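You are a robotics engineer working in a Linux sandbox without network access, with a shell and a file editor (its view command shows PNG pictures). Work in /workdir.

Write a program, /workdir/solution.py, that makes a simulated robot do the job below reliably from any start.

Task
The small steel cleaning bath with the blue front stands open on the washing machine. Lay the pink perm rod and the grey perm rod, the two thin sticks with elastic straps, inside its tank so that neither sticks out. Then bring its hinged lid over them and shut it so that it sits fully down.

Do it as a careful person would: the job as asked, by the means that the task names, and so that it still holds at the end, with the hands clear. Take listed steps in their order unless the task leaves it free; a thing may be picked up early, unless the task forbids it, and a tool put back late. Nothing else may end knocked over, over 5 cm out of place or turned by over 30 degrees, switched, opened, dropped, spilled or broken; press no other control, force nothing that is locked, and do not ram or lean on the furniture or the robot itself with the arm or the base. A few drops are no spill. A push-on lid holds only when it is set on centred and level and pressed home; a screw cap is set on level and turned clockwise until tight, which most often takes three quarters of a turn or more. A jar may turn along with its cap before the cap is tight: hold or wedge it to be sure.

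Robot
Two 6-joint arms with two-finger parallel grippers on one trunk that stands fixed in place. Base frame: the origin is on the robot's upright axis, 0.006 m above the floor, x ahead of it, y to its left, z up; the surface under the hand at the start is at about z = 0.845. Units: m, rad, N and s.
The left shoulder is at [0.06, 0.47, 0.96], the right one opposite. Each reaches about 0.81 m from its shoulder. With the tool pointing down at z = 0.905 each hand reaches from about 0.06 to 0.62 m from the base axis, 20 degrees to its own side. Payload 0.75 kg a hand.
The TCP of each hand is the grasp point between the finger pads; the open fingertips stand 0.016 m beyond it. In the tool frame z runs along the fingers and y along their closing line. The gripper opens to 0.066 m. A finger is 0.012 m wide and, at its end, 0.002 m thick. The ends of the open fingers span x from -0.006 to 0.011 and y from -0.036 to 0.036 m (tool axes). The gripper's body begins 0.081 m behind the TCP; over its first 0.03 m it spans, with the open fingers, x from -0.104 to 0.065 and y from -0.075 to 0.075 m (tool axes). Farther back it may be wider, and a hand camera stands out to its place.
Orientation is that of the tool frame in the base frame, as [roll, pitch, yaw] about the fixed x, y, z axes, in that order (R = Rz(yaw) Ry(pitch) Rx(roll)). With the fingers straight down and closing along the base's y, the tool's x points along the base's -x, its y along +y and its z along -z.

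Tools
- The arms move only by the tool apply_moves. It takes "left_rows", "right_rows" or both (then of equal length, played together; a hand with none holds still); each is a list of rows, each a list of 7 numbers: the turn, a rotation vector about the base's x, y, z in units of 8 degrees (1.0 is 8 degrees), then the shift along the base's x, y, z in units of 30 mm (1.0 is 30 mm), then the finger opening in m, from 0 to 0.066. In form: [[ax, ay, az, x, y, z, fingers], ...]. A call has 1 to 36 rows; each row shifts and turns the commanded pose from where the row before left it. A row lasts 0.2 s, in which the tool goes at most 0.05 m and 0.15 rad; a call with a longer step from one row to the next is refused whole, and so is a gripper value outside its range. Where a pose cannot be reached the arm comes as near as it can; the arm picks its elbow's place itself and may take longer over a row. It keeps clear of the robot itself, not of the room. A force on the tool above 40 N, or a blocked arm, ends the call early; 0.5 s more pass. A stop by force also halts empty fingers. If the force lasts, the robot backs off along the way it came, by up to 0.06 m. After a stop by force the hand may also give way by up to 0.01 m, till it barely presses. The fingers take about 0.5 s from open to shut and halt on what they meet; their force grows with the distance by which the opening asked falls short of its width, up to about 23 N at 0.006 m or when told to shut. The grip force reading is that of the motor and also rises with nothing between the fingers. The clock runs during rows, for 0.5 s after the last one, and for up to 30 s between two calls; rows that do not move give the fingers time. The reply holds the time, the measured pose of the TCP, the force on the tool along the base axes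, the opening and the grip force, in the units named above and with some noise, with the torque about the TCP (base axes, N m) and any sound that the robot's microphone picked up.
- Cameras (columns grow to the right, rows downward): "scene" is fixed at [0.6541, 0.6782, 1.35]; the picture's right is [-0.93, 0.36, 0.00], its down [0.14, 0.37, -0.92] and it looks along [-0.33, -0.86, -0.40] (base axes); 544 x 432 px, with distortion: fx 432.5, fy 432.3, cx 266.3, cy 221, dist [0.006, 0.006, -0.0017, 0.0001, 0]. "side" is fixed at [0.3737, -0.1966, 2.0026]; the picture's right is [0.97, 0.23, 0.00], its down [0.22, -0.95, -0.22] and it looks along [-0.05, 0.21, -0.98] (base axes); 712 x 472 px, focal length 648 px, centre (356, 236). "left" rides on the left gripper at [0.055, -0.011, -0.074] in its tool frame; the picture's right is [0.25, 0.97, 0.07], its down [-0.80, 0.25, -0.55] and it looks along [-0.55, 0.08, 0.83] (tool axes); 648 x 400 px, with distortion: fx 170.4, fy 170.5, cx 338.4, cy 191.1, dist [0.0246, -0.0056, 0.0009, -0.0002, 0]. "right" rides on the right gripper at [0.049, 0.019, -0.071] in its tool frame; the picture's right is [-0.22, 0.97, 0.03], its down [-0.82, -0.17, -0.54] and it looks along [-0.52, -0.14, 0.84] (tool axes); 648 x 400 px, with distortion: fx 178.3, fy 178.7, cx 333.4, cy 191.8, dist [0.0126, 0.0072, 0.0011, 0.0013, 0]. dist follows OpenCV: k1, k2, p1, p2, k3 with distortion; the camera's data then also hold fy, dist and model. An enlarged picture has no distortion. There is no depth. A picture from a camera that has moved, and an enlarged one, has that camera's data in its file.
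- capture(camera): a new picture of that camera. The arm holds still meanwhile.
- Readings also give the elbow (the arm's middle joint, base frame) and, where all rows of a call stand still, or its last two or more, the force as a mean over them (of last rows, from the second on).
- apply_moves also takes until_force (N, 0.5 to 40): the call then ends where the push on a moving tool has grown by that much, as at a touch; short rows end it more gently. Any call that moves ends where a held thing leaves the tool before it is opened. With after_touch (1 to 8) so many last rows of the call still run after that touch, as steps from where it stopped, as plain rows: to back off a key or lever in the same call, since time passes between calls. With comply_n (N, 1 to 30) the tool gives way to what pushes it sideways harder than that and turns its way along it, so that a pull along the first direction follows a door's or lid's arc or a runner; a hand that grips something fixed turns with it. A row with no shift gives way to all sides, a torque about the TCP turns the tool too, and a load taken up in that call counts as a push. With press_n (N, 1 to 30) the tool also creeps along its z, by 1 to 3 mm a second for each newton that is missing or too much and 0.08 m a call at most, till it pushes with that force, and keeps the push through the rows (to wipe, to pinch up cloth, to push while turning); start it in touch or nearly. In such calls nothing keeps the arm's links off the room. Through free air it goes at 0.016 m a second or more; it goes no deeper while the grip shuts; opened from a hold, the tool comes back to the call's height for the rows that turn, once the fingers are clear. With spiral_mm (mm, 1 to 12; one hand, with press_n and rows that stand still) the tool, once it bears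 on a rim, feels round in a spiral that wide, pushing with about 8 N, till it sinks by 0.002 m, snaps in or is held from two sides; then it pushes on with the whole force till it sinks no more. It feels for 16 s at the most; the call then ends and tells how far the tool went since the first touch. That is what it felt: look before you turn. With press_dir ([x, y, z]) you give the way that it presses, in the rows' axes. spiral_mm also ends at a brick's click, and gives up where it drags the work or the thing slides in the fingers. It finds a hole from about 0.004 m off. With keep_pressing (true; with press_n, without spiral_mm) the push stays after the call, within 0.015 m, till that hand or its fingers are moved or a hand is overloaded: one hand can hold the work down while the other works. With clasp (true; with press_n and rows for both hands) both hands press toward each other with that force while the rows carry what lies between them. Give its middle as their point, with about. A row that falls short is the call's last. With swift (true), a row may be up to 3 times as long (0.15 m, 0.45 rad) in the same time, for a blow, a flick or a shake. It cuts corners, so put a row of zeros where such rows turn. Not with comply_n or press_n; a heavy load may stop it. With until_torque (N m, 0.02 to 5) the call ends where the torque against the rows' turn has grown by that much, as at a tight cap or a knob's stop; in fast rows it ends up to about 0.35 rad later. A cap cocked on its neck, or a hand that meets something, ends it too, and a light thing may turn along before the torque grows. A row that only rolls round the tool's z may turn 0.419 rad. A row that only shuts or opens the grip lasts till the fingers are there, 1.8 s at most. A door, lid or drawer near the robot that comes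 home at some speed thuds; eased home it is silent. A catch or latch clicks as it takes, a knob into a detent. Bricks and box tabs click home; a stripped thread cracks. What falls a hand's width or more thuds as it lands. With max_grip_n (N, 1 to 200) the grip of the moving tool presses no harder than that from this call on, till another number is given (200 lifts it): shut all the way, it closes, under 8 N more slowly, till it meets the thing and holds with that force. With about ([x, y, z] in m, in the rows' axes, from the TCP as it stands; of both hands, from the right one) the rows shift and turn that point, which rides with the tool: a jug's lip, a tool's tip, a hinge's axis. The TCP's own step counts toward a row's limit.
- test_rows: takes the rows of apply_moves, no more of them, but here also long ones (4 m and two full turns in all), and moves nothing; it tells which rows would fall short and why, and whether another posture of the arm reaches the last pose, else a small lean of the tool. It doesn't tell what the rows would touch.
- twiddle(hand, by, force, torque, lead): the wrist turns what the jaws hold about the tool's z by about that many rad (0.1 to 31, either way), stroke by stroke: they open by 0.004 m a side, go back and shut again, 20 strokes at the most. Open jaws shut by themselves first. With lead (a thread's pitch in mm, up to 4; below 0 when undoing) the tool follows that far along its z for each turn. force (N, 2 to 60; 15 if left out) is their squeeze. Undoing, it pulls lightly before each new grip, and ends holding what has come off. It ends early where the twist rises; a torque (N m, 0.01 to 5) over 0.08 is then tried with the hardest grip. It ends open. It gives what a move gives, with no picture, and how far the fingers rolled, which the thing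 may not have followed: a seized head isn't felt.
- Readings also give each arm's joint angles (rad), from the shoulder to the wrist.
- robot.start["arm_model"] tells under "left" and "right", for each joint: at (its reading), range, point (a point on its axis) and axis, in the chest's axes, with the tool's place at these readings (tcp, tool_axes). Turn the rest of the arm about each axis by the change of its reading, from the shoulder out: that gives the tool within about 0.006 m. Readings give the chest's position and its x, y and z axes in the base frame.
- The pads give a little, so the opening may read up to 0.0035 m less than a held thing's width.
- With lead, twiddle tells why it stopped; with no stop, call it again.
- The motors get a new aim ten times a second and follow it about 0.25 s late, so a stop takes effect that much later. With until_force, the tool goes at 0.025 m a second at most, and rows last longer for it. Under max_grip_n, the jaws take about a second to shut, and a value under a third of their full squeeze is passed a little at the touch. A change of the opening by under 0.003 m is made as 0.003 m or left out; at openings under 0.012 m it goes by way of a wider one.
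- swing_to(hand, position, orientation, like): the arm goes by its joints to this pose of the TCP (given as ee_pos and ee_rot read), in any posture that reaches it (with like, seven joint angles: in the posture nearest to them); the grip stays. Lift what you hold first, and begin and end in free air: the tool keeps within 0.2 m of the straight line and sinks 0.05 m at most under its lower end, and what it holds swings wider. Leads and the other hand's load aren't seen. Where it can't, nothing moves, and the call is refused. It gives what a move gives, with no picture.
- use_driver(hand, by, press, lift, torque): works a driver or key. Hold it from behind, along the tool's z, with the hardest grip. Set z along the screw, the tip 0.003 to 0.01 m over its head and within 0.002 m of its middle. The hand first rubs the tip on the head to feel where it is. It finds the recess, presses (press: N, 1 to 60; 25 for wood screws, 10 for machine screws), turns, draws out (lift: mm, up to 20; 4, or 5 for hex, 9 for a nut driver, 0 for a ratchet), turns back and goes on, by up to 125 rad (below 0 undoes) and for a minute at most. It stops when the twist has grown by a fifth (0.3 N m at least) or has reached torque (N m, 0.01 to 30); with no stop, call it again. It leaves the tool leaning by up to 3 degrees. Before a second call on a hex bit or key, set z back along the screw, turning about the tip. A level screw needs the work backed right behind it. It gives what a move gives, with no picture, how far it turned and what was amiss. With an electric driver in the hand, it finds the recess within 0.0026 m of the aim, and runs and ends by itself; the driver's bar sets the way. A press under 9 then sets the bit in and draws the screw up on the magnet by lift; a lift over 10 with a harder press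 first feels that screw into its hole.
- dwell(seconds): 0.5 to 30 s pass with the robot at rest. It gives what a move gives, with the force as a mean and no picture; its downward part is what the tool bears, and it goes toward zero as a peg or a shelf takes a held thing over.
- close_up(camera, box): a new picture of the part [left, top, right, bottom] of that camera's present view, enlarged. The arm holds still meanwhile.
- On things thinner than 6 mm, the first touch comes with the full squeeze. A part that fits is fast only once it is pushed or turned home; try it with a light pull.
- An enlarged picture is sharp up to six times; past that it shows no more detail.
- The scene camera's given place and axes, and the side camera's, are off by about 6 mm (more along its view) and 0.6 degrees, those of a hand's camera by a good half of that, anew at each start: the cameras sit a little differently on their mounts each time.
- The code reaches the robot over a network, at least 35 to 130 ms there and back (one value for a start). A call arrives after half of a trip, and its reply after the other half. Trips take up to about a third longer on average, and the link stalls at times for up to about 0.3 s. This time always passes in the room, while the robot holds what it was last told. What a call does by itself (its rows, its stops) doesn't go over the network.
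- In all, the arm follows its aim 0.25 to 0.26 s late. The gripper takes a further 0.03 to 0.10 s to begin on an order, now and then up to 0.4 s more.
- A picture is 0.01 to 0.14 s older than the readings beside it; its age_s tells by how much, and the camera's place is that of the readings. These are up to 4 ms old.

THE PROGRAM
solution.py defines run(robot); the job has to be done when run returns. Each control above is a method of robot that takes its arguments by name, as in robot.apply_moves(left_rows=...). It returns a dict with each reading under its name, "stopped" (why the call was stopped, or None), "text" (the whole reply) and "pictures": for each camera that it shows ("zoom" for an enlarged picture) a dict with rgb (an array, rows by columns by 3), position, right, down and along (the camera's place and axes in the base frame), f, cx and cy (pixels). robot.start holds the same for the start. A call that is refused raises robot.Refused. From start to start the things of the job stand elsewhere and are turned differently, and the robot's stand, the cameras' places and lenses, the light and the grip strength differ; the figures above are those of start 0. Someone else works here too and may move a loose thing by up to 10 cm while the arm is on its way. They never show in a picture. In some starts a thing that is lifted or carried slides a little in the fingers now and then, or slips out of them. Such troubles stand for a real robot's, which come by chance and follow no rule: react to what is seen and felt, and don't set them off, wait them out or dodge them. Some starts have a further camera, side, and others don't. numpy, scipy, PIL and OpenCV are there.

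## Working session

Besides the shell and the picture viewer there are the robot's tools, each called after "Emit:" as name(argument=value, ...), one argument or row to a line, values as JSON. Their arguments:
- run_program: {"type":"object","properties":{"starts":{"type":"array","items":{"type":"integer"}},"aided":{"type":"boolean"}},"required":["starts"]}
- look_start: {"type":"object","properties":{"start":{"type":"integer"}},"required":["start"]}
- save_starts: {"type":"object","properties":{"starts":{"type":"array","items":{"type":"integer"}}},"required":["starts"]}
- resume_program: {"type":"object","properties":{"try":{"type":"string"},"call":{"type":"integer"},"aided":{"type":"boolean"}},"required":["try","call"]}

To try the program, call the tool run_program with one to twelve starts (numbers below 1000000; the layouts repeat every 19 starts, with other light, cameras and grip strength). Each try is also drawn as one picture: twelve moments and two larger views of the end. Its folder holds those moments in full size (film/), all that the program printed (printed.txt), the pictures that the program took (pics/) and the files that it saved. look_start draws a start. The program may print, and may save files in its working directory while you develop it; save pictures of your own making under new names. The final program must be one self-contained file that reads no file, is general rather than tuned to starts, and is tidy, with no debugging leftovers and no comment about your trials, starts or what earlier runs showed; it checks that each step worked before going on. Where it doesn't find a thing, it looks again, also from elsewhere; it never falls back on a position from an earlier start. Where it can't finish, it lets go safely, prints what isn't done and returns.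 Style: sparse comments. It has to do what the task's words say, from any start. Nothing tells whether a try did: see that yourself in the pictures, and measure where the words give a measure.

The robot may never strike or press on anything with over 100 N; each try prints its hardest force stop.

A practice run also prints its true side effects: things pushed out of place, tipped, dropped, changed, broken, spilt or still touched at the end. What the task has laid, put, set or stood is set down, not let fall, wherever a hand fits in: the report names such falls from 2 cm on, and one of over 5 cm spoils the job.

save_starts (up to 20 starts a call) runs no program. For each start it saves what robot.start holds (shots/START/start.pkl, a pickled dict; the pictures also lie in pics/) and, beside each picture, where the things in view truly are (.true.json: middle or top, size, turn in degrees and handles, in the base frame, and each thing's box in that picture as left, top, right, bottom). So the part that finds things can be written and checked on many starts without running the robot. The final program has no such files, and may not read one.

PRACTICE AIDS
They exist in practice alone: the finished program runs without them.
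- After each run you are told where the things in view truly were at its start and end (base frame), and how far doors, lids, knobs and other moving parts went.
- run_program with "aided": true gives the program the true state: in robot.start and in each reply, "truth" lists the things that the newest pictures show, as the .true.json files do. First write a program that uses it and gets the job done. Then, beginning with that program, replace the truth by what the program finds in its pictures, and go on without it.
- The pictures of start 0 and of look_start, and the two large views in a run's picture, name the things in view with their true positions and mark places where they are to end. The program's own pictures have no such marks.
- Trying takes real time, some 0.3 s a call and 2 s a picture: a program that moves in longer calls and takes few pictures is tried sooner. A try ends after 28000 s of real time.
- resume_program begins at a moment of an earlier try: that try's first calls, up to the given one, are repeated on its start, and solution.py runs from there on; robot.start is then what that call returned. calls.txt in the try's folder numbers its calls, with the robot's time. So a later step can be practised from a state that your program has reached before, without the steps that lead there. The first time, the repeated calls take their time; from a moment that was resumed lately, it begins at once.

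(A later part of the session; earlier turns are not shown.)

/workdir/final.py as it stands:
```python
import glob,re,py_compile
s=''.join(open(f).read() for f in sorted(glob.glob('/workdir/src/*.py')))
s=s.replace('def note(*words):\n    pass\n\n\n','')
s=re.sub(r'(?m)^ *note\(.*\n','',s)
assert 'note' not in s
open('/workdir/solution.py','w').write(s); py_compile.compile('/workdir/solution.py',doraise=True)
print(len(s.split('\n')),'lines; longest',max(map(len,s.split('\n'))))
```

Emit:
run_program(
  starts=[433392,249321,797909,886548,28737,444078,873232,187733,298048,171376,876087,209223],
)

```text
start 433392: the program ran to its end; ended at 499 s after 237 calls; force stops 0; side effects: none; picture: runs/023_start433392/film.png
truly, at the start (base frame, m): perm rod middle [0.391, -0.155, 0.849], turned 73.0 degrees; ultrasonic bath middle [0.433, 0.132, 0.903], turned 76.0 degrees; perm rod middle [0.387, 0.311, 0.849], turned -180.0 degrees; ultrasonic bath lid middle [0.358, 0.151, 1.039], turned to 100.0 degrees (shut 0.0, open 100.0); ultrasonic bath cord middle [0.321, 0.253, 0.868]; ultrasonic bath plug middle [0.418, 0.266, 0.861], turned -89.0 degrees; ultrasonic bath timer middle [0.518, 0.162, 0.897], turned to 0.0 degrees (shut 0.0, open 240.0); tumble dryer water tank middle [0.36, -0.42, 0.76], slid to 0.0 (shut 0.0, open 0.2); tumble dryer program dial middle [0.288, -0.608, 0.768], turned to -0.0 degrees (shut 0.0, open 315.0); washer soap drawer middle [0.353, 0.217, 0.761], slid to 0.0 (shut 0.0, open 0.2)
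truly, at the end (base frame, m): perm rod middle [0.439, 0.158, 0.934], turned -12.0 degrees; ultrasonic bath middle [0.433, 0.132, 0.903], turned 76.0 degrees; perm rod middle [0.429, 0.119, 0.934], turned -165.0 degrees; ultrasonic bath lid middle [0.436, 0.131, 0.968], turned to -0.0 degrees (shut 0.0, open 100.0); ultrasonic bath cord middle [0.321, 0.253, 0.868]
truly, parts that move: ultrasonic bath lid turns from 0 (shut) to 100 (open) degrees: 100 at the start, -0 to 100 on the way, -0 at the end; ultrasonic bath timer turns from 0 (shut) to 240 (open) degrees: 0 at the start, 0 to 0 on the way, 0 at the end; tumble dryer water tank slides from 0 (shut) to 200 (open) mm: 0 at the start, 0 to 0 on the way, 0 at the end; tumble dryer program dial turns from 0 (shut) to 315 (open) degrees: -0 at the start, -0 to -0 on the way, -0 at the end; washer soap drawer slides from 0 (shut) to 200 (open) mm: 0 at the start, 0 to 0 on the way, 0 at the end; washer program dial turns from 0 (shut) to 315 (open) degrees: -0 at the start, -0 to -0 on the way, -0 at the end; washer power button slides from 0 (shut) to 2 (open) mm: -0 at the start, -0 to -0 on the way, -0 at the end; washer start button slides from 0 (shut) to 2 (open) mm: -0 at the start, -0 to -0 on the way, -0 at the end
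Both rods lie in the tank and the lid is shut.

start 249321: the program ran to its end; ended at 492 s after 236 calls; force stops 0; side effects: none; picture: runs/023_start249321/film.png
truly, at the start (base frame, m): perm rod middle [0.433, 0.162, 0.86], turned 170.0 degrees; ultrasonic bath middle [0.517, 0.036, 0.914], turned 14.0 degrees; perm rod middle [0.567, -0.264, 0.86], turned 42.0 degrees; ultrasonic bath lid middle [0.5, 0.101, 1.051], turned to 92.5 degrees (shut 0.0, open 100.0); tumble dryer water tank middle [0.398, -0.499, 0.771], slid to 0.0 (shut 0.0, open 0.2); ultrasonic bath cord middle [0.561, 0.169, 0.888]; washer start button middle [0.325, -0.309, 0.763], slid to -0.0 (shut 0.0, open 0.002); washer soap drawer middle [0.365, 0.138, 0.772], slid to 0.0 (shut 0.0, open 0.2); tumble dryer program dial middle [0.334, -0.689, 0.779], turned to -0.0 degrees (shut 0.0, open 315.0)
truly, at the end (base frame, m): perm rod middle [0.472, 0.053, 0.945], turned -149.0 degrees; ultrasonic bath middle [0.517, 0.036, 0.914], turned 14.0 degrees; perm rod middle [0.52, 0.025, 0.945], turned 45.0 degrees; ultrasonic bath lid middle [0.518, 0.032, 0.979], turned to -0.0 degrees (shut 0.0, open 100.0)
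truly, parts that move: ultrasonic bath lid turns from 0 (shut) to 100 (open) degrees: 92.5 at the start, -0 to 92.5 on the way, -0 at the end; tumble dryer water tank slides from 0 (shut) to 200 (open) mm: 0 at the start, 0 to 0 on the way, 0 at the end; washer start button slides from 0 (shut) to 2 (open) mm: -0 at the start, -0 to -0 on the way, -0 at the end; washer soap drawer slides from 0 (shut) to 200 (open) mm: 0 at the start, 0 to 0 on the way, 0 at the end; tumble dryer program dial turns from 0 (shut) to 315 (open) degrees: -0 at the start, -0 to -0 on the way, -0 at the end; ultrasonic bath timer turns from 0 (shut) to 240 (open) degrees: 0 at the start, 0 to 0 on the way, 0 at the end; washer program dial turns from 0 (shut) to 315 (open) degrees: -0 at the start, -0 to -0 on the way, -0 at the end; washer power button slides from 0 (shut) to 2 (open) mm: -0 at the start, -0 to -0 on the way, -0 at the end
Both rods lie in the tank and the lid is shut.

start 797909: the program ran to its end; ended at 395 s after 194 calls; force stops 0; side effects: none; picture: runs/023_start797909/film.png
truly, at the start (base frame, m): perm rod middle [0.503, -0.12, 0.856], turned -157.0 degrees; ultrasonic bath middle [0.535, 0.034, 0.91], turned -120.0 degrees; perm rod middle [0.412, 0.283, 0.856], turned 151.0 degrees; ultrasonic bath lid middle [0.601, -0.004, 1.046], turned to 100.0 degrees (shut 0.0, open 100.0); ultrasonic bath timer middle [0.444, 0.03, 0.904], turned to 0.0 degrees (shut 0.0, open 240.0); tumble dryer water tank middle [0.382, -0.416, 0.767], slid to 0.0 (shut 0.0, open 0.2); tumble dryer program dial middle [0.314, -0.605, 0.775], turned to -0.0 degrees (shut 0.0, open 315.0); washer program dial middle [0.285, 0.034, 0.775], turned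 to -0.0 degrees (shut 0.0, open 315.0); washer soap drawer middle [0.362, 0.221, 0.768], slid to 0.0 (shut 0.0, open 0.2)
truly, at the end (base frame, m): perm rod middle [0.53, 0.032, 0.941], turned -97.0 degrees; ultrasonic bath middle [0.535, 0.034, 0.91], turned -120.0 degrees; perm rod middle [0.568, 0.05, 0.941], turned -116.0 degrees; ultrasonic bath lid middle [0.532, 0.036, 0.976], turned to -0.0 degrees (shut 0.0, open 100.0)
truly, parts that move: ultrasonic bath lid turns from 0 (shut) to 100 (open) degrees: 100 at the start, -0 to 100 on the way, -0 at the end; ultrasonic bath timer turns from 0 (shut) to 240 (open) degrees: 0 at the start, 0 to 0 on the way, 0 at the end; tumble dryer water tank slides from 0 (shut) to 200 (open) mm: 0 at the start, 0 to 0 on the way, 0 at the end; tumble dryer program dial turns from 0 (shut) to 315 (open) degrees: -0 at the start, -0 to -0 on the way, -0 at the end; washer program dial turns from 0 (shut) to 315 (open) degrees: -0 at the start, -0 to -0 on the way, -0 at the end; washer soap drawer slides from 0 (shut) to 200 (open) mm: 0 at the start, 0 to 0 on the way, 0 at the end; washer power button slides from 0 (shut) to 2 (open) mm: -0 at the start, -0 to -0 on the way, -0 at the end; washer start button slides from 0 (shut) to 2 (open) mm: -0 at the start, -0 to -0 on the way, -0 at the end
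Both rods lie in the tank and the lid is shut.

start 886548: the program ran to its end; ended at 384 s after 188 calls; force stops 0; side effects: none; picture: runs/023_start886548/film.png
truly, at the start (base frame, m): perm rod middle [0.565, -0.19, 0.848], turned 120.0 degrees; ultrasonic bath middle [0.518, 0.035, 0.902], turned -119.0 degrees; perm rod middle [0.476, 0.241, 0.848], turned 140.0 degrees; ultrasonic bath lid middle [0.585, -0.002, 1.038], turned to 100.0 degrees (shut 0.0, open 100.0); ultrasonic bath timer middle [0.427, 0.028, 0.896], turned to 0.0 degrees (shut 0.0, open 240.0); tumble dryer water tank middle [0.343, -0.418, 0.76], slid to 0.0 (shut 0.0, open 0.2); tumble dryer program dial middle [0.272, -0.606, 0.768], turned to -0.0 degrees (shut 0.0, open 315.0); washer program dial middle [0.254, 0.034, 0.768], turned to -0.0 degrees (shut 0.0, open 315.0); washer soap drawer middle [0.334, 0.22, 0.761], slid to 0.0 (shut 0.0, open 0.2)
truly, at the end (base frame, m): perm rod middle [0.504, 0.042, 0.933], turned 93.0 degrees; ultrasonic bath middle [0.518, 0.035, 0.902], turned -119.0 degrees; perm rod middle [0.551, 0.045, 0.933], turned 67.0 degrees; ultrasonic bath lid middle [0.514, 0.037, 0.968], turned to -0.0 degrees (shut 0.0, open 100.0)
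truly, parts that move: ultrasonic bath lid turns from 0 (shut) to 100 (open) degrees: 100 at the start, -0 to 100 on the way, -0 at the end; ultrasonic bath timer turns from 0 (shut) to 240 (open) degrees: 0 at the start, 0 to 0 on the way, 0 at the end; tumble dryer water tank slides from 0 (shut) to 200 (open) mm: 0 at the start, 0 to 0 on the way, 0 at the end; tumble dryer program dial turns from 0 (shut) to 315 (open) degrees: -0 at the start, -0 to -0 on the way, -0 at the end; washer program dial turns from 0 (shut) to 315 (open) degrees: -0 at the start, -0 to -0 on the way, -0 at the end; washer soap drawer slides from 0 (shut) to 200 (open) mm: 0 at the start, 0 to 0 on the way, 0 at the end; washer power button slides from 0 (shut) to 2 (open) mm: -0 at the start, -0 to -0 on the way, -0 at the end; washer start button slides from 0 (shut) to 2 (open) mm: -0 at the start, -0 to -0 on the way, -0 at the end
Both rods lie in the tank and the lid is shut.

start 28737: the program ran to its end; ended at 468 s after 227 calls; force stops 0; side effects: none; picture: runs/023_start28737/film.png
truly, at the start (base frame, m): perm rod middle [0.41, -0.243, 0.866], turned -39.0 degrees; ultrasonic bath middle [0.548, 0.051, 0.92], turned -67.0 degrees; perm rod middle [0.482, 0.255, 0.866], turned 25.0 degrees; ultrasonic bath lid middle [0.619, 0.08, 1.056], turned to 100.0 degrees (shut 0.0, open 100.0); tumble dryer water tank middle [0.355, -0.423, 0.778], slid to 0.0 (shut 0.0, open 0.2); ultrasonic bath timer middle [0.498, -0.025, 0.914], turned to 0.0 degrees (shut 0.0, open 240.0); tumble dryer program dial middle [0.278, -0.609, 0.786], turned to -0.0 degrees (shut 0.0, open 315.0); washer program dial middle [0.278, 0.031, 0.786], turned to -0.0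 degrees (shut 0.0, open 315.0); washer soap drawer middle [0.364, 0.214, 0.779], slid to 0.0 (shut 0.0, open 0.2)
truly, at the end (base frame, m): perm rod middle [0.558, 0.101, 0.951], turned -47.0 degrees; ultrasonic bath middle [0.548, 0.051, 0.92], turned -67.0 degrees; perm rod middle [0.552, 0.055, 0.951], turned -15.0 degrees; ultrasonic bath lid middle [0.545, 0.049, 0.986], turned to -0.0 degrees (shut 0.0, open 100.0)
truly, parts that move: ultrasonic bath lid turns from 0 (shut) to 100 (open) degrees: 100 at the start, -0 to 100 on the way, -0 at the end; tumble dryer water tank slides from 0 (shut) to 200 (open) mm: 0 at the start, 0 to 0 on the way, 0 at the end; ultrasonic bath timer turns from 0 (shut) to 240 (open) degrees: 0 at the start, 0 to 0 on the way, 0 at the end; tumble dryer program dial turns from 0 (shut) to 315 (open) degrees: -0 at the start, -0 to -0 on the way, -0 at the end; washer program dial turns from 0 (shut) to 315 (open) degrees: -0 at the start, -0 to -0 on the way, -0 at the end; washer soap drawer slides from 0 (shut) to 200 (open) mm: 0 at the start, 0 to 0 on the way, 0 at the end; washer power button slides from 0 (shut) to 2 (open) mm: -0 at the start, -0 to -0 on the way, -0 at the end; washer start button slides from 0 (shut) to 2 (open) mm: -0 at the start, -0 to -0 on the way, -0 at the end
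Both rods lie in the tank and the lid is shut.

start 444078: the program ran to its end; ended at 368 s after 176 calls; force stops 0; side effects: none; picture: runs/023_start444078/film.png
truly, at the start (base frame, m): perm rod middle [0.646, 0.201, 0.859], turned -83.0 degrees; ultrasonic bath middle [0.455, 0.004, 0.912], turned 3.0 degrees; perm rod middle [0.645, -0.245, 0.859], turned -31.0 degrees; ultrasonic bath lid middle [0.452, 0.073, 1.049], turned to 93.3 degrees (shut 0.0, open 100.0); ultrasonic bath timer middle [0.508, -0.07, 0.906], turned to 0.0 degrees (shut 0.0, open 240.0); washer power button middle [0.356, -0.137, 0.762], slid to -0.0 (shut 0.0, open 0.002); washer program dial middle [0.362, 0.018, 0.778], turned to -0.0 degrees (shut 0.0, open 315.0); washer start button middle [0.347, -0.241, 0.762], slid to -0.0 (shut 0.0, open 0.002); ultrasonic bath cord middle [0.517, 0.142, 0.908]
truly, at the end (base frame, m): perm rod middle [0.451, -0.011, 0.943], turned -46.0 degrees; ultrasonic bath middle [0.455, 0.004, 0.912], turned 3.0 degrees; perm rod middle [0.488, 0.031, 0.943], turned 2.0 degrees; ultrasonic bath lid middle [0.455, 0.0, 0.978], turned to -0.0 degrees (shut 0.0, open 100.0)
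truly, parts that move: ultrasonic bath lid turns from 0 (shut) to 100 (open) degrees: 93.3 at the start, -0 to 93.4 on the way, -0 at the end; ultrasonic bath timer turns from 0 (shut) to 240 (open) degrees: 0 at the start, 0 to 0 on the way, 0 at the end; washer power button slides from 0 (shut) to 2 (open) mm: -0 at the start, -0 to -0 on the way, -0 at the end; washer program dial turns from 0 (shut) to 315 (open) degrees: -0 at the start, -0 to -0 on the way, -0 at the end; washer start button slides from 0 (shut) to 2 (open) mm: -0 at the start, -0 to -0 on the way, -0 at the end; washer soap drawer slides from 0 (shut) to 200 (open) mm: 0 at the start, 0 to 0 on the way, 0 at the end; tumble dryer water tank slides from 0 (shut) to 200 (open) mm: 0 at the start, 0 to 0 on the way, 0 at the end
Both rods lie in the tank and the lid is shut.

start 873232: the program ran to its end; ended at 525 s after 245 calls; force stops 0; side effects: none; picture: runs/023_start873232/film.png
truly, at the start (base frame, m): perm rod middle [0.366, 0.275, 0.853], turned 167.0 degrees; ultrasonic bath middle [0.51, -0.07, 0.906], turned -139.0 degrees; perm rod middle [0.429, -0.234, 0.853], turned 23.0 degrees; ultrasonic bath lid middle [0.561, -0.128, 1.042], turned to 100.0 degrees (shut 0.0, open 100.0); ultrasonic bath timer middle [0.423, -0.046, 0.9], turned to 0.0 degrees (shut 0.0, open 240.0); ultrasonic bath cord middle [0.579, -0.192, 0.864]; washer power button middle [0.322, -0.147, 0.756], slid to -0.0 (shut 0.0, open 0.002); washer start button middle [0.328, -0.252, 0.756], slid to -0.0 (shut 0.0, open 0.002)
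truly, at the end (base frame, m): perm rod middle [0.486, -0.077, 0.937], turned -71.0 degrees; ultrasonic bath middle [0.51, -0.07, 0.906], turned -139.0 degrees; perm rod middle [0.535, -0.054, 0.937], turned 98.0 degrees; ultrasonic bath lid middle [0.508, -0.067, 0.972], turned to -0.0 degrees (shut 0.0, open 100.0)
truly, parts that move: ultrasonic bath lid turns from 0 (shut) to 100 (open) degrees: 100 at the start, -0 to 100 on the way, -0 at the end; ultrasonic bath timer turns from 0 (shut) to 240 (open) degrees: 0 at the start, 0 to 0 on the way, 0 at the end; washer power button slides from 0 (shut) to 2 (open) mm: -0 at the start, -0 to -0 on the way, -0 at the end; washer start button slides from 0 (shut) to 2 (open) mm: -0 at the start, -0 to -0 on the way, -0 at the end; washer soap drawer slides from 0 (shut) to 200 (open) mm: 0 at the start, 0 to 0 on the way, 0 at the end; washer program dial turns from 0 (shut) to 315 (open) degrees: -0 at the start, -0 to -0 on the way, -0 at the end; washer door turns from 0 (shut) to 130 (open) degrees: 0 at the start, 0 to 0 on the way, 0 at the end; tumble dryer water tank slides from 0 (shut) to 200 (open) mm: 0 at the start, 0 to 0 on the way, 0 at the end
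Both rods lie in the tank and the lid is shut.

start 187733: the program ran to its end; ended at 558 s after 252 calls; force stops 0; side effects: none; picture: runs/023_start187733/film.png
truly, at the start (base frame, m): perm rod middle [0.598, 0.172, 0.865], turned -78.0 degrees; ultrasonic bath middle [0.457, 0.016, 0.919], turned 8.0 degrees; perm rod middle [0.394, -0.156, 0.865], turned 95.0 degrees; ultrasonic bath lid middle [0.447, 0.089, 1.055], turned to 96.9 degrees (shut 0.0, open 100.0); ultrasonic bath timer middle [0.517, -0.052, 0.913], turned to 0.0 degrees (shut 0.0, open 240.0); washer program dial middle [0.304, 0.088, 0.784], turned to -0.0 degrees (shut 0.0, open 315.0); washer start button middle [0.281, -0.171, 0.768], slid to -0.0 (shut 0.0, open 0.002); washer power button middle [0.294, -0.067, 0.768], slid to -0.0 (shut 0.0, open 0.002)
truly, at the end (base frame, m): perm rod middle [0.433, 0.036, 0.949], turned -172.0 degrees; ultrasonic bath middle [0.457, 0.016, 0.919], turned 8.0 degrees; perm rod middle [0.504, 0.025, 0.949], turned 86.0 degrees; ultrasonic bath lid middle [0.458, 0.012, 0.984], turned to -0.0 degrees (shut 0.0, open 100.0)
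truly, parts that move: ultrasonic bath lid turns from 0 (shut) to 100 (open) degrees: 96.9 at the start, -0 to 96.9 on the way, -0 at the end; ultrasonic bath timer turns from 0 (shut) to 240 (open) degrees: 0 at the start, 0 to 0 on the way, 0 at the end; washer program dial turns from 0 (shut) to 315 (open) degrees: -0 at the start, -0 to -0 on the way, -0 at the end; washer start button slides from 0 (shut) to 2 (open) mm: -0 at the start, -0 to -0 on the way, -0 at the end; washer power button slides from 0 (shut) to 2 (open) mm: -0 at the start, -0 to -0 on the way, -0 at the end; washer soap drawer slides from 0 (shut) to 200 (open) mm: 0 at the start, 0 to 0 on the way, 0 at the end; tumble dryer water tank slides from 0 (shut) to 200 (open) mm: 0 at the start, 0 to 0 on the way, 0 at the end; tumble dryer program dial turns from 0 (shut) to 315 (open) degrees: -0 at the start, -0 to -0 on the way, -0 at the end
Both rods lie in the tank and the lid is shut.

start 298048: the program ran to its end; ended at 583 s after 259 calls; force stops 0; side effects: none; picture: runs/023_start298048/film.png
truly, at the start (base frame, m): perm rod middle [0.392, 0.205, 0.864], turned 19.0 degrees; ultrasonic bath middle [0.412, -0.042, 0.918], turned 26.0 degrees; perm rod middle [0.449, -0.217, 0.864], turned 74.0 degrees; ultrasonic bath lid middle [0.379, 0.027, 1.053], turned to 100.0 degrees (shut 0.0, open 100.0); ultrasonic bath timer middle [0.49, -0.089, 0.911], turned to 0.0 degrees (shut 0.0, open 240.0); washer program dial middle [0.294, -0.047, 0.783], turned to -0.0 degrees (shut 0.0, open 315.0); ultrasonic bath cord middle [0.39, 0.105, 0.878]; washer power button middle [0.318, -0.2, 0.767], slid to -0.0 (shut 0.0, open 0.002)
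truly, at the end (base frame, m): perm rod middle [0.379, -0.04, 0.948], turned 17.0 degrees; ultrasonic bath middle [0.412, -0.042, 0.918], turned 26.0 degrees; perm rod middle [0.446, -0.025, 0.948], turned 95.0 degrees; ultrasonic bath lid middle [0.414, -0.046, 0.983], turned to -0.0 degrees (shut 0.0, open 100.0)
truly, parts that move: ultrasonic bath lid turns from 0 (shut) to 100 (open) degrees: 100 at the start, -0 to 100 on the way, -0 at the end; ultrasonic bath timer turns from 0 (shut) to 240 (open) degrees: 0 at the start, 0 to 0 on the way, 0 at the end; washer program dial turns from 0 (shut) to 315 (open) degrees: -0 at the start, -0 to -0 on the way, -0 at the end; washer power button slides from 0 (shut) to 2 (open) mm: -0 at the start, -0 to -0 on the way, -0 at the end; washer soap drawer slides from 0 (shut) to 200 (open) mm: 0 at the start, 0 to 0 on the way, 0 at the end; washer start button slides from 0 (shut) to 2 (open) mm: -0 at the start, -0 to -0 on the way, -0 at the end; washer door turns from 0 (shut) to 130 (open) degrees: 0 at the start, 0 to 0 on the way, 0 at the end; tumble dryer water tank slides from 0 (shut) to 200 (open) mm: 0 at the start, 0 to 0 on the way, 0 at the end
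Both rods lie in the tank and the lid is shut.

start 171376: the program ran to its end; ended at 528 s after 246 calls; force stops 0; side effects: none; picture: runs/023_start171376/film.png
truly, at the start (base frame, m): perm rod middle [0.4, 0.298, 0.851], turned -107.0 degrees; ultrasonic bath middle [0.426, 0.113, 0.905], turned 97.0 degrees; perm rod middle [0.412, -0.138, 0.851], turned -88.0 degrees; ultrasonic bath lid middle [0.35, 0.105, 1.041], turned to 100.0 degrees (shut 0.0, open 100.0); ultrasonic bath plug middle [0.385, 0.228, 0.863], turned -85.0 degrees; ultrasonic bath cord middle [0.289, 0.205, 0.855]; tumble dryer program dial middle [0.317, -0.595, 0.77], turned to -0.0 degrees (shut 0.0, open 315.0); tumble dryer water tank middle [0.382, -0.405, 0.762], slid to 0.0 (shut 0.0, open 0.2); washer soap drawer middle [0.349, 0.232, 0.763], slid to 0.0 (shut 0.0, open 0.2); washer program dial middle [0.276, 0.044, 0.77], turned to -0.0 degrees (shut 0.0, open 315.0)
truly, at the end (base frame, m): perm rod middle [0.427, 0.113, 0.935], turned -150.0 degrees; ultrasonic bath middle [0.426, 0.113, 0.905], turned 97.0 degrees; perm rod middle [0.427, 0.139, 0.936], turned 36.0 degrees; ultrasonic bath lid middle [0.43, 0.114, 0.97], turned to -0.0 degrees (shut 0.0, open 100.0)
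truly, parts that move: ultrasonic bath lid turns from 0 (shut) to 100 (open) degrees: 100 at the start, -0 to 100 on the way, -0 at the end; tumble dryer program dial turns from 0 (shut) to 315 (open) degrees: -0 at the start, -0 to -0 on the way, -0 at the end; tumble dryer water tank slides from 0 (shut) to 200 (open) mm: 0 at the start, 0 to 0 on the way, 0 at the end; washer soap drawer slides from 0 (shut) to 200 (open) mm: 0 at the start, 0 to 0 on the way, 0 at the end; washer program dial turns from 0 (shut) to 315 (open) degrees: -0 at the start, -0 to -0 on the way, -0 at the end; ultrasonic bath timer turns from 0 (shut) to 240 (open) degrees: 0 at the start, 0 to 0 on the way, 0 at the end; washer power button slides from 0 (shut) to 2 (open) mm: -0 at the start, -0 to -0 on the way, -0 at the end; washer start button slides from 0 (shut) to 2 (open) mm: -0 at the start, -0 to -0 on the way, -0 at the end
Both rods lie in the tank and the lid is shut.

start 876087: the program ran to its end; ended at 519 s after 251 calls; force stops 0; side effects: none; picture: runs/023_start876087/film.png
truly, at the start (base frame, m): perm rod middle [0.56, -0.085, 0.851], turned -25.0 degrees; ultrasonic bath middle [0.456, 0.126, 0.904], turned -149.0 degrees; perm rod middle [0.301, 0.321, 0.851], turned -46.0 degrees; ultrasonic bath lid middle [0.49, 0.068, 1.041], turned to 92.3 degrees (shut 0.0, open 100.0); ultrasonic bath timer middle [0.374, 0.166, 0.898], turned to 0.0 degrees (shut 0.0, open 240.0); tumble dryer water tank middle [0.347, -0.402, 0.762], slid to 0.0 (shut 0.0, open 0.2); tumble dryer program dial middle [0.282, -0.592, 0.77], turned to -0.0 degrees (shut 0.0, open 315.0); washer soap drawer middle [0.313, 0.235, 0.763], slid to 0.0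 (shut 0.0, open 0.2)
truly, at the end (base frame, m): perm rod middle [0.443, 0.083, 0.935], turned -161.0 degrees; ultrasonic bath middle [0.456, 0.126, 0.904], turned -149.0 degrees; perm rod middle [0.497, 0.149, 0.935], turned 147.0 degrees; ultrasonic bath lid middle [0.454, 0.129, 0.97], turned to -0.0 degrees (shut 0.0, open 100.0)
truly, parts that move: ultrasonic bath lid turns from 0 (shut) to 100 (open) degrees: 92.3 at the start, -0 to 92.3 on the way, -0 at the end; ultrasonic bath timer turns from 0 (shut) to 240 (open) degrees: 0 at the start, 0 to 0 on the way, 0 at the end; tumble dryer water tank slides from 0 (shut) to 200 (open) mm: 0 at the start, 0 to 0 on the way, 0 at the end; tumble dryer program dial turns from 0 (shut) to 315 (open) degrees: -0 at the start, -0 to -0 on the way, -0 at the end; washer soap drawer slides from 0 (shut) to 200 (open) mm: 0 at the start, 0 to 0 on the way, 0 at the end; washer power button slides from 0 (shut) to 2 (open) mm: -0 at the start, -0 to -0 on the way, -0 at the end; washer program dial turns from 0 (shut) to 315 (open) degrees: -0 at the start, -0 to -0 on the way, -0 at the end; washer start button slides from 0 (shut) to 2 (open) mm: -0 at the start, -0 to -0 on the way, -0 at the end
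Both rods lie in the tank and the lid is shut.

start 209223: the program ran to its end; ended at 569 s after 256 calls; force stops 0; side effects: none; picture: runs/023_start209223/film.png
truly, at the start (base frame, m): perm rod middle [0.392, 0.205, 0.864], turned 19.0 degrees; ultrasonic bath middle [0.412, -0.042, 0.918], turned 26.0 degrees; perm rod middle [0.449, -0.217, 0.864], turned 74.0 degrees; ultrasonic bath lid middle [0.379, 0.027, 1.053], turned to 100.0 degrees (shut 0.0, open 100.0); ultrasonic bath timer middle [0.49, -0.089, 0.911], turned to 0.0 degrees (shut 0.0, open 240.0); washer program dial middle [0.294, -0.047, 0.783], turned to -0.0 degrees (shut 0.0, open 315.0); ultrasonic bath cord middle [0.39, 0.105, 0.878]
truly, at the end (base frame, m): perm rod middle [0.368, -0.03, 0.948], turned -137.0 degrees; ultrasonic bath middle [0.412, -0.042, 0.918], turned 26.0 degrees; perm rod middle [0.45, -0.026, 0.948], turned 90.0 degrees; ultrasonic bath lid middle [0.414, -0.046, 0.983], turned to -0.0 degrees (shut 0.0, open 100.0)
truly, parts that move: ultrasonic bath lid turns from 0 (shut) to 100 (open) degrees: 100 at the start, -0 to 100 on the way, -0 at the end; ultrasonic bath timer turns from 0 (shut) to 240 (open) degrees: 0 at the start, 0 to 0 on the way, 0 at the end; washer program dial turns from 0 (shut) to 315 (open) degrees: -0 at the start, -0 to -0 on the way, -0 at the end; washer soap drawer slides from 0 (shut) to 200 (open) mm: 0 at the start, 0 to 0 on the way, 0 at the end; washer power button slides from 0 (shut) to 2 (open) mm: -0 at the start, -0 to -0 on the way, -0 at the end; washer start button slides from 0 (shut) to 2 (open) mm: -0 at the start, -0 to -0 on the way, -0 at the end; washer door turns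 from 0 (shut) to 130 (open) degrees: 0 at the start, 0 to 0 on the way, 0 at the end; tumble dryer water tank slides from 0 (shut) to 200 (open) mm: 0 at the start, 0 to 0 on the way, 0 at the end
Both rods lie in the tank and the lid is shut.
```

```bash
cd /workdir; cp -r src exp/src_023; ls runs/023_start209223; for d in runs/023_*; do echo "== $d"; grep -E "touch|SETBACK|plan .*False|drop left|lid left| follow" $d/log.txt | awk '{printf "%s | ", substr($0,10,62)} END {print ""}' | sed 's/  */ /g'; grep "mugs" $d/log.txt | awk '{printf "%s ", $NF} END {print ""}'; done
```

```text
calls.txt
dump.pkl
film
film.png
log.txt
pics
printed.txt
rec.pkl
solution.py
== runs/023_start171376
touch -0.01036 | drop left 0.0002752 [ 0.264 -0.144 0.275] gap 0.0114 | touch 0.002777 | plan right False 3.207 [ 0.355 -0.086 0.854] room 0.05007 | drop left 0.003543 [0.7 0.7 3.5] gap 0.0114 | touch -0.006675 | drop left 0.000606 [0.38 1.436 0.606] gap 0.011 | follow <bath [0.431 0.112 0.847] 96.6 lid 43.5> | lid left -0.01001 | follow <bath [0.431 0.112 0.847] 96.7 lid 0.0> | 
0.588 0.596 0.596 0.596 0.592 0.592 0.592 0.592 0.592 0.592 0.588 
== runs/023_start187733
touch -0.002739 | plan left False 4.881 [ 0.339 -0.146 0.866] room 0.04311 | drop left 0.003848 [-1. 0.5 3.8] gap 0.0111 | touch -9.406e-05 | drop left -0.002073 [ 0.4 0.2 -2.1] gap 0.0111 | touch 0.0002044 | drop left -0.002015 [ 0.1 -0.2 -2. ] gap 0.0111 | follow <bath [0.455 0.014 0.858] 8.0 lid 48.1> | lid left 0.0002149 | follow <bath [0.455 0.014 0.858] 7.9 lid 0.0> | 
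0.596 0.588 0.588 0.588 0.588 0.584 0.584 0.588 0.592 0.58 0.588 0.584 0.592 
== runs/023_start209223
touch 0.007437 | plan left False 9.9 [0.333 0.073 0.857] room 0.03931 | drop left 0.005827 [ 1.7 -2.1 5.8] gap 0.0111 | touch 0.005338 | drop left -0.002112 [-0.7 0.8 -2.1] gap 0.0113 | touch 0.005089 | drop left -0.003436 [ 0.1 0. -3.4] gap 0.0111 | follow <bath [ 0.414 -0.039 0.849] 25.5 lid 42.1> | lid left 0.00135 | follow <bath [ 0.414 -0.039 0.849] 25.6 lid 0.0> | 
0.592 0.592 0.592 0.592 0.592 0.592 0.592 0.592 0.592 0.592 0.592 0.592 0.596 0.588 0.592 
== runs/023_start249321
touch 0.0005521 | plan left False 5.006 [ 0.39 -0.089 0.862] room 0.08252 | drop left -0.0004972 [ 1.4 -1.9 -0.5] gap 0.0112 | touch -0.002393 | drop left 0.0004425 [0.238 0.002 0.443] gap 0.013 | touch -0.003244 | drop left 2.68e-06 [0.748 0.227 0.003] gap 0.0112 | follow <bath [0.516 0.046 0.855] 14.5 lid 44.4> | lid left 0.000296 | follow <bath [0.516 0.046 0.855] 14.6 lid 0.0> | 
0.592 0.592 0.592 0.6 0.6 0.6 0.604 0.6 0.6 0.604 
== runs/023_start28737
touch 0.002923 | plan right False 2.417 [ 0.366 -0.021 0.863] room 0.06725 | drop left 0.006049 [-0.2 0.1 6. ] gap 0.0112 | touch 0.002705 | drop left -0.001579 [-0.4 0.6 -1.6] gap 0.0128 | touch 0.00124 | drop left 0.0004128 [ 0.476 -0.825 0.413] gap 0.0112 | follow <bath [0.553 0.045 0.855] -66.7 lid 46.9> | lid left 0.0003294 | follow <bath [0.553 0.046 0.855] -66.9 lid 0.0> | 
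0.592 0.588 0.588 0.588 0.572 0.572 0.572 
== runs/023_start298048
touch 0.001292 | plan left False 8.483 [0.342 0.065 0.861] room 0.04133 | drop left 0.001193 [ 0.797 -0.492 1.193] gap 0.0111 | touch 0.002226 | drop left -0.001229 [-1.409 -0.491 -1.229] gap 0.0111 | touch -0.0003298 | drop left -0.002704 [ 0.5 -1.1 -2.7] gap 0.0111 | follow <bath [ 0.416 -0.037 0.853] 25.4 lid 45.6> | lid left -0.0003452 | follow <bath [ 0.417 -0.036 0.853] 25.3 lid 0.1> | 
0.588 0.588 0.588 0.592 0.592 0.588 0.588 0.584 0.588 0.592 0.592 0.588 0.584 
== runs/023_start433392
touch -0.001297 | plan right False 4.246 [ 0.368 -0.048 0.85 ] room 0.07089 | drop left 0.002077 [ 0.6 -0.1 2.1] gap 0.0112 | touch 0.007384 | drop left 0.0002308 [-0.575 -0.921 0.231] gap 0.0115 | touch 0.007812 | drop left -0.003078 [-0.9 0.4 -3.1] gap 0.0126 | follow <bath [0.436 0.123 0.843] 75.7 lid 41.5> | lid left 0.005813 | follow <bath [0.437 0.124 0.843] 75.8 lid 0.0> | 
0.564 0.588 0.588 0.588 0.588 0.588 0.584 0.584 0.588 0.584 0.588 
== runs/023_start444078
touch -0.003831 | drop left -0.001129 [-2.6 0.4 -1.1] gap 0.013 | touch -0.003881 | drop left -0.002649 [-3.3 2. -2.6] gap 0.0117 | follow <bath [0.449 0.011 0.854] 2.9 lid 49.9> | lid left -0.0008763 | follow <bath [0.449 0.01 0.854] 2.9 lid 0.0> | 
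0.58 0.58 0.58 0.584 0.584 0.604 
== runs/023_start797909
touch 0.0008605 | drop left -0.007585 [-1.3 -0.7 -7.6] gap 0.0112 | touch -0.0009075 | drop left -0.002282 [ 0.2 1.3 -2.3] gap 0.0112 | follow <bath [0.538 0.04 0.85 ] -120.7 lid 44.4> | lid left 0.002449 | follow <bath [0.538 0.041 0.85 ] -120.6 lid 0.6> | 
0.592 0.592 0.592 0.592 0.592 0.56 0.56 0.568 0.568 
== runs/023_start873232
touch -0.002058 | plan left False 2.495 [0.375 0.044 0.854] room 0.0541 | drop left 0.0002227 [ 0.684 -0.904 0.223] gap 0.0112 | touch 0.0004603 | drop left 0.0009151 [ 0.721 -0.165 0.915] gap 0.0115 | touch 0.001694 | drop left -0.002665 [-1.4 -0.1 -2.7] gap 0.0112 | follow <bath [ 0.515 -0.07 0.847] -139.2 lid 44.7> | lid left -0.0004067 | follow <bath [ 0.515 -0.069 0.847] -139.1 lid 0.5> | 
0.596 0.596 0.596 0.592 0.592 0.592 0.596 0.596 0.592 0.592 0.592 0.588 0.592 
== runs/023_start876087
touch 0.001901 | plan right False 6.112 [0.317 0.006 0.85 ] room 0.05299 | drop left 0.002302 [1.1 2.2 2.3] gap 0.0114 | touch 0.006381 | drop left -0.0007337 [ 0.442 0.195 -0.734] gap 0.0114 | touch 0.002959 | drop left 0.000655 [0.576 0.423 0.655] gap 0.0113 | follow <bath [0.459 0.129 0.843] -149.0 lid 45.5> | lid left 0.003695 | follow <bath [0.459 0.129 0.843] -148.9 lid 0.1> | 
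0.592 0.588 0.588 0.592 0.592 0.592 0.592 0.6 0.6 0.58 0.58 0.592 0.592 0.592 
== runs/023_start886548
touch 0.001236 | drop left 0.0007069 [-1.026 -0.85 0.707] gap 0.0112 | touch -0.001079 | drop left -0.005326 [-0.4 1.3 -5.3] gap 0.0112 | follow <bath [0.526 0.039 0.846] -119.5 lid 44.6> | lid left 0.001991 | follow <bath [0.525 0.039 0.846] -119.2 lid 0.1> | 
0.592 0.596 0.596 0.588 0.592 0.584 0.584 0.6 
```

```bash
cd /workdir && python - <<'E'
import glob,re,numpy as np
T=[];D=[]
for d in sorted(glob.glob('runs/0[12]*')):
    try: L=open(d+'/log.txt').read().split('\n')
    except: continue
    if d<'runs/012': continue
    top=False;last=None
    for l in L:
        w=l.split()
        if len(w)>3 and w[2]=='touch': T.append(float(w[3])); last=T[-1]
        if len(w)>4 and w[2]=='plan': top=w[4]=='False'
        if len(w)>4 and w[2]=='drop' and top: D.append((float(w[4]),last,d))
T=np.array(T)*1e3; print(len(T),T.mean(),T.std(),np.sort(T)[:8].round(1),np.sort(T)[-8:].round(1))
A=np.array([d[:2] for d in D])*1e3; print(len(A),A[:,0].mean(),A[:,0].std()); print(sorted(D)[:5],sorted(D)[-3:])
E
```

```text
170 -0.3851803529411765 4.617749423292425 [-17.3 -17.2 -12.3 -12.3 -12.2 -11.2 -10.4 -10. ] [6.1 6.3 6.4 6.7 7.4 7.4 7.8 8. ]
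15 2.4329200000000006 3.3661502276240336
[(-0.003816, -0.008969, 'runs/021_start190014'), (-0.001278, -0.001355, 'runs/021_start33'), (-0.0009647, 0.002346, 'runs/021_start570052'), (-0.0004972, 0.0005521, 'runs/023_start249321'), (0.0002227, -0.002058, 'runs/023_start873232')] [(0.005827, 0.007437, 'runs/023_start209223'), (0.006049, 0.002923, 'runs/023_start28737'), (0.01004, 0.001987, 'runs/021_start972852')]
```

```bash
cd /workdir && cat exp/fault.py exp/wrap.py
```

```text
def _faults(robot):
    rng=np.random.default_rng(int(abs(robot.start['left_ee_pos'][0]*1e4+robot.start['pictures']['left']['f']*100)))
    done=set()
    if 'rod' in FAULTS:
        ct,pu=Job.choose_transfer,Job.pick_up; st={}
        def choose(self,rod):
            st.clear()
            if 'rod'+rod.colour not in done:
                done.add('rod'+rod.colour)
                for _ in range(50):
                    d=rng.uniform(.015,.1)*heading(rng.uniform(0,6.28)); fake=replace(rod,middle=rod.middle+d,yaw=rod.yaw+rng.normal()*.2)
                    if self.scene.distance(fake.points).min()>.06 and cloud_distance(self.scene.cord,fake.points,1).min()>.02: break
                note('FAULT rod',d); rod=st['rod']=fake
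            return ct(self,rod)
        def pick(self,rod,*a): return pu(self,st.pop('rod',rod),*a)
        Job.choose_transfer,Job.pick_up=choose,pick
    if 'slip' in FAULTS:
        ld=Job.lay_down; st2={'n':0,'which':int(rng.integers(2))}
        def lay(self,plan):
            if st2['n']==st2['which']: st2['armed']=True
            st2['n']+=1
            return ld(self,plan)
        Job.lay_down=lay
        am=robot.apply_moves
        def apply_moves(**k):
            (key,rows),=k.items()
            if st2.pop('armed',False):
                n=int(rng.integers(1,len(rows)))
                am(**{key:rows[:n]}); o=am(**{key:[[0]*6+[.025]]*2+[[0]*7]*2})
                note('FAULT slip',n,len(rows),np.array(o[key[:-5]+'_ee_pos']))
                return {**o,'stopped':'the thing left the tool'}
            return am(**k)
        robot.apply_moves=apply_moves
    if 'bath' in FAULTS:
        def shift(self,tag):
            if tag in done: return
            done.add(tag); d=rng.uniform(.015,.07)*heading(rng.uniform(0,6.28)); b=self.bath
            self.scene.bath=replace(b,x=b.x+d[0],y=b.y+d[1],yaw=b.yaw+rng.normal()*.12); note('FAULT bath',tag,d,self.bath)
        ct2,pl=Job.choose_transfer,Job.push_lid; col=rng.choice(['pink','grey'])
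        def choose2(self,rod):
            if rod.colour==col: shift(self,'plan')
            return ct2(self,rod)
        def push(self): shift(self,'lid'); return pl(self)
        Job.choose_transfer,Job.push_lid=choose2,push
    if 'slide' in FAULTS:
        pu2=Job.pick_up
        def pick2(self,rod,arm,grip):
            base=plan_grasp(arm,self.scene,rod,grip)[0]
            for _ in range(30):
                g=Grip(np.clip(grip.offset+rng.choice([-1,1])*rng.uniform(.005,.01),-.031,.031),grip.pitch+rng.choice([-1,1])*rng.uniform(.1,.25))
                if plan_grasp(arm,self.scene,rod,g)[0]<base+3: break
            else: g=grip
            note('FAULT slide',grip,g); pu2(self,rod,arm,g); self.held=grip
        Job.pick_up=pick2

import time as _t, traceback as _tb
_run = run
def _fmt(w):
    if isinstance(w,(float,np.floating)): return f'{w:.4g}'
    if isinstance(w,np.ndarray): return np.array2string(w,precision=3 if np.abs(w).max(initial=0)<1.5 else 1,suppress_small=True,max_line_width=300)
    if isinstance(w,Rod): return f'<{w.colour} {_fmt(w.middle)} {np.degrees(w.yaw):.0f} h{w.half*1e3:.1f} m{w.match:.2f}>'
    if isinstance(w,Bath): return f'<bath {_fmt(w.foot)} {np.degrees(w.yaw):.1f} lid {np.degrees(w.lid):.1f}>'
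    if isinstance(w,Grip): return f'<off {w.offset*1e3:.0f} pitch {np.degrees(w.pitch):.0f}>'
    if isinstance(w,(list,tuple)): return '('+' '.join(map(_fmt,w))+')'
    return str(w)
def run(robot):
    global note, REC
    REC = robot = Rec(robot, drop=DROP); f=open('log.txt','w'); t0=_t.time()
    def note(*w): print(f'{robot.n:3d} {_t.time()-t0:3.0f}s',*map(_fmt,w),file=f,flush=True)
    D=open('dump.pkl','wb')
    def slim(a):
        if isinstance(a,View): return dict(view=1,name=a.camera.name,rgb=np.clip(np.rint(np.exp(a.tone)-12),0,255).astype('u1'),free=np.packbits(a.free),**{k:getattr(a,k) for k in('focal','middle','origin','axes','given_origin','given_axes','fix','slack','size')})
        if isinstance(a,(Bath,Rod)): return dict(cls=type(a).__name__,**a.__dict__)
        if isinstance(a,(list,tuple)): return [slim(x) for x in a]
        return a
    def spy(name):
        g=globals()[name]
        def h(*a):
            r=g(*a); _pk.dump((name,robot.n,slim(a),slim(r)),D); D.flush(); return r
        globals()[name]=h
    for n in ('search_rod','find_cord','measure_lid'): spy(n)
    _faults(robot)
    try: _run(robot)
    except Exception as e:
        note(_tb.format_exc()); print('EXC',repr(e))
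    note('end')
```

```bash
cd /workdir && python final.py && python - <<'E'
import ast,re,collections
s=open('/workdir/solution.py').read(); t=ast.parse(s)
words=collections.Counter(re.findall(r'[A-Za-z_]\w*',s))
defs=set()
for n in ast.walk(t):
    if isinstance(n,(ast.FunctionDef,ast.ClassDef)): defs.add(n.name)
    if isinstance(n,ast.Name) and isinstance(n.ctx,ast.Store): defs.add(n.id)
    if isinstance(n,ast.alias): defs.add(n.asname or n.name)
    if isinstance(n,ast.Attribute) and isinstance(n.ctx,ast.Store): defs.add(n.attr)
print('unused:',[d for d in defs if words[d]<2])
for f in ast.walk(t):
    if isinstance(f,ast.FunctionDef):
        st={n.id for n in ast.walk(f) if isinstance(n,ast.Name) and isinstance(n.ctx,ast.Store)}|{a.arg for a in f.args.args}
        ld={n.id for n in ast.walk(f) if isinstance(n,ast.Name) and isinstance(n.ctx,ast.Load)}
        u=st-ld-{'_','self'}
        if u: print(f.name,u)
print([l for l in s.split('\n') if re.search(r'open\(|truth|pickle|start \d|trial run',l)])
E
md5sum solution.py; cp solution.py exp/final_024.py
```

```text
1814 lines; longest 120
unused: ['run']
[]
0073f1171e681feb1afc0e7f7880b2d2  solution.py
```

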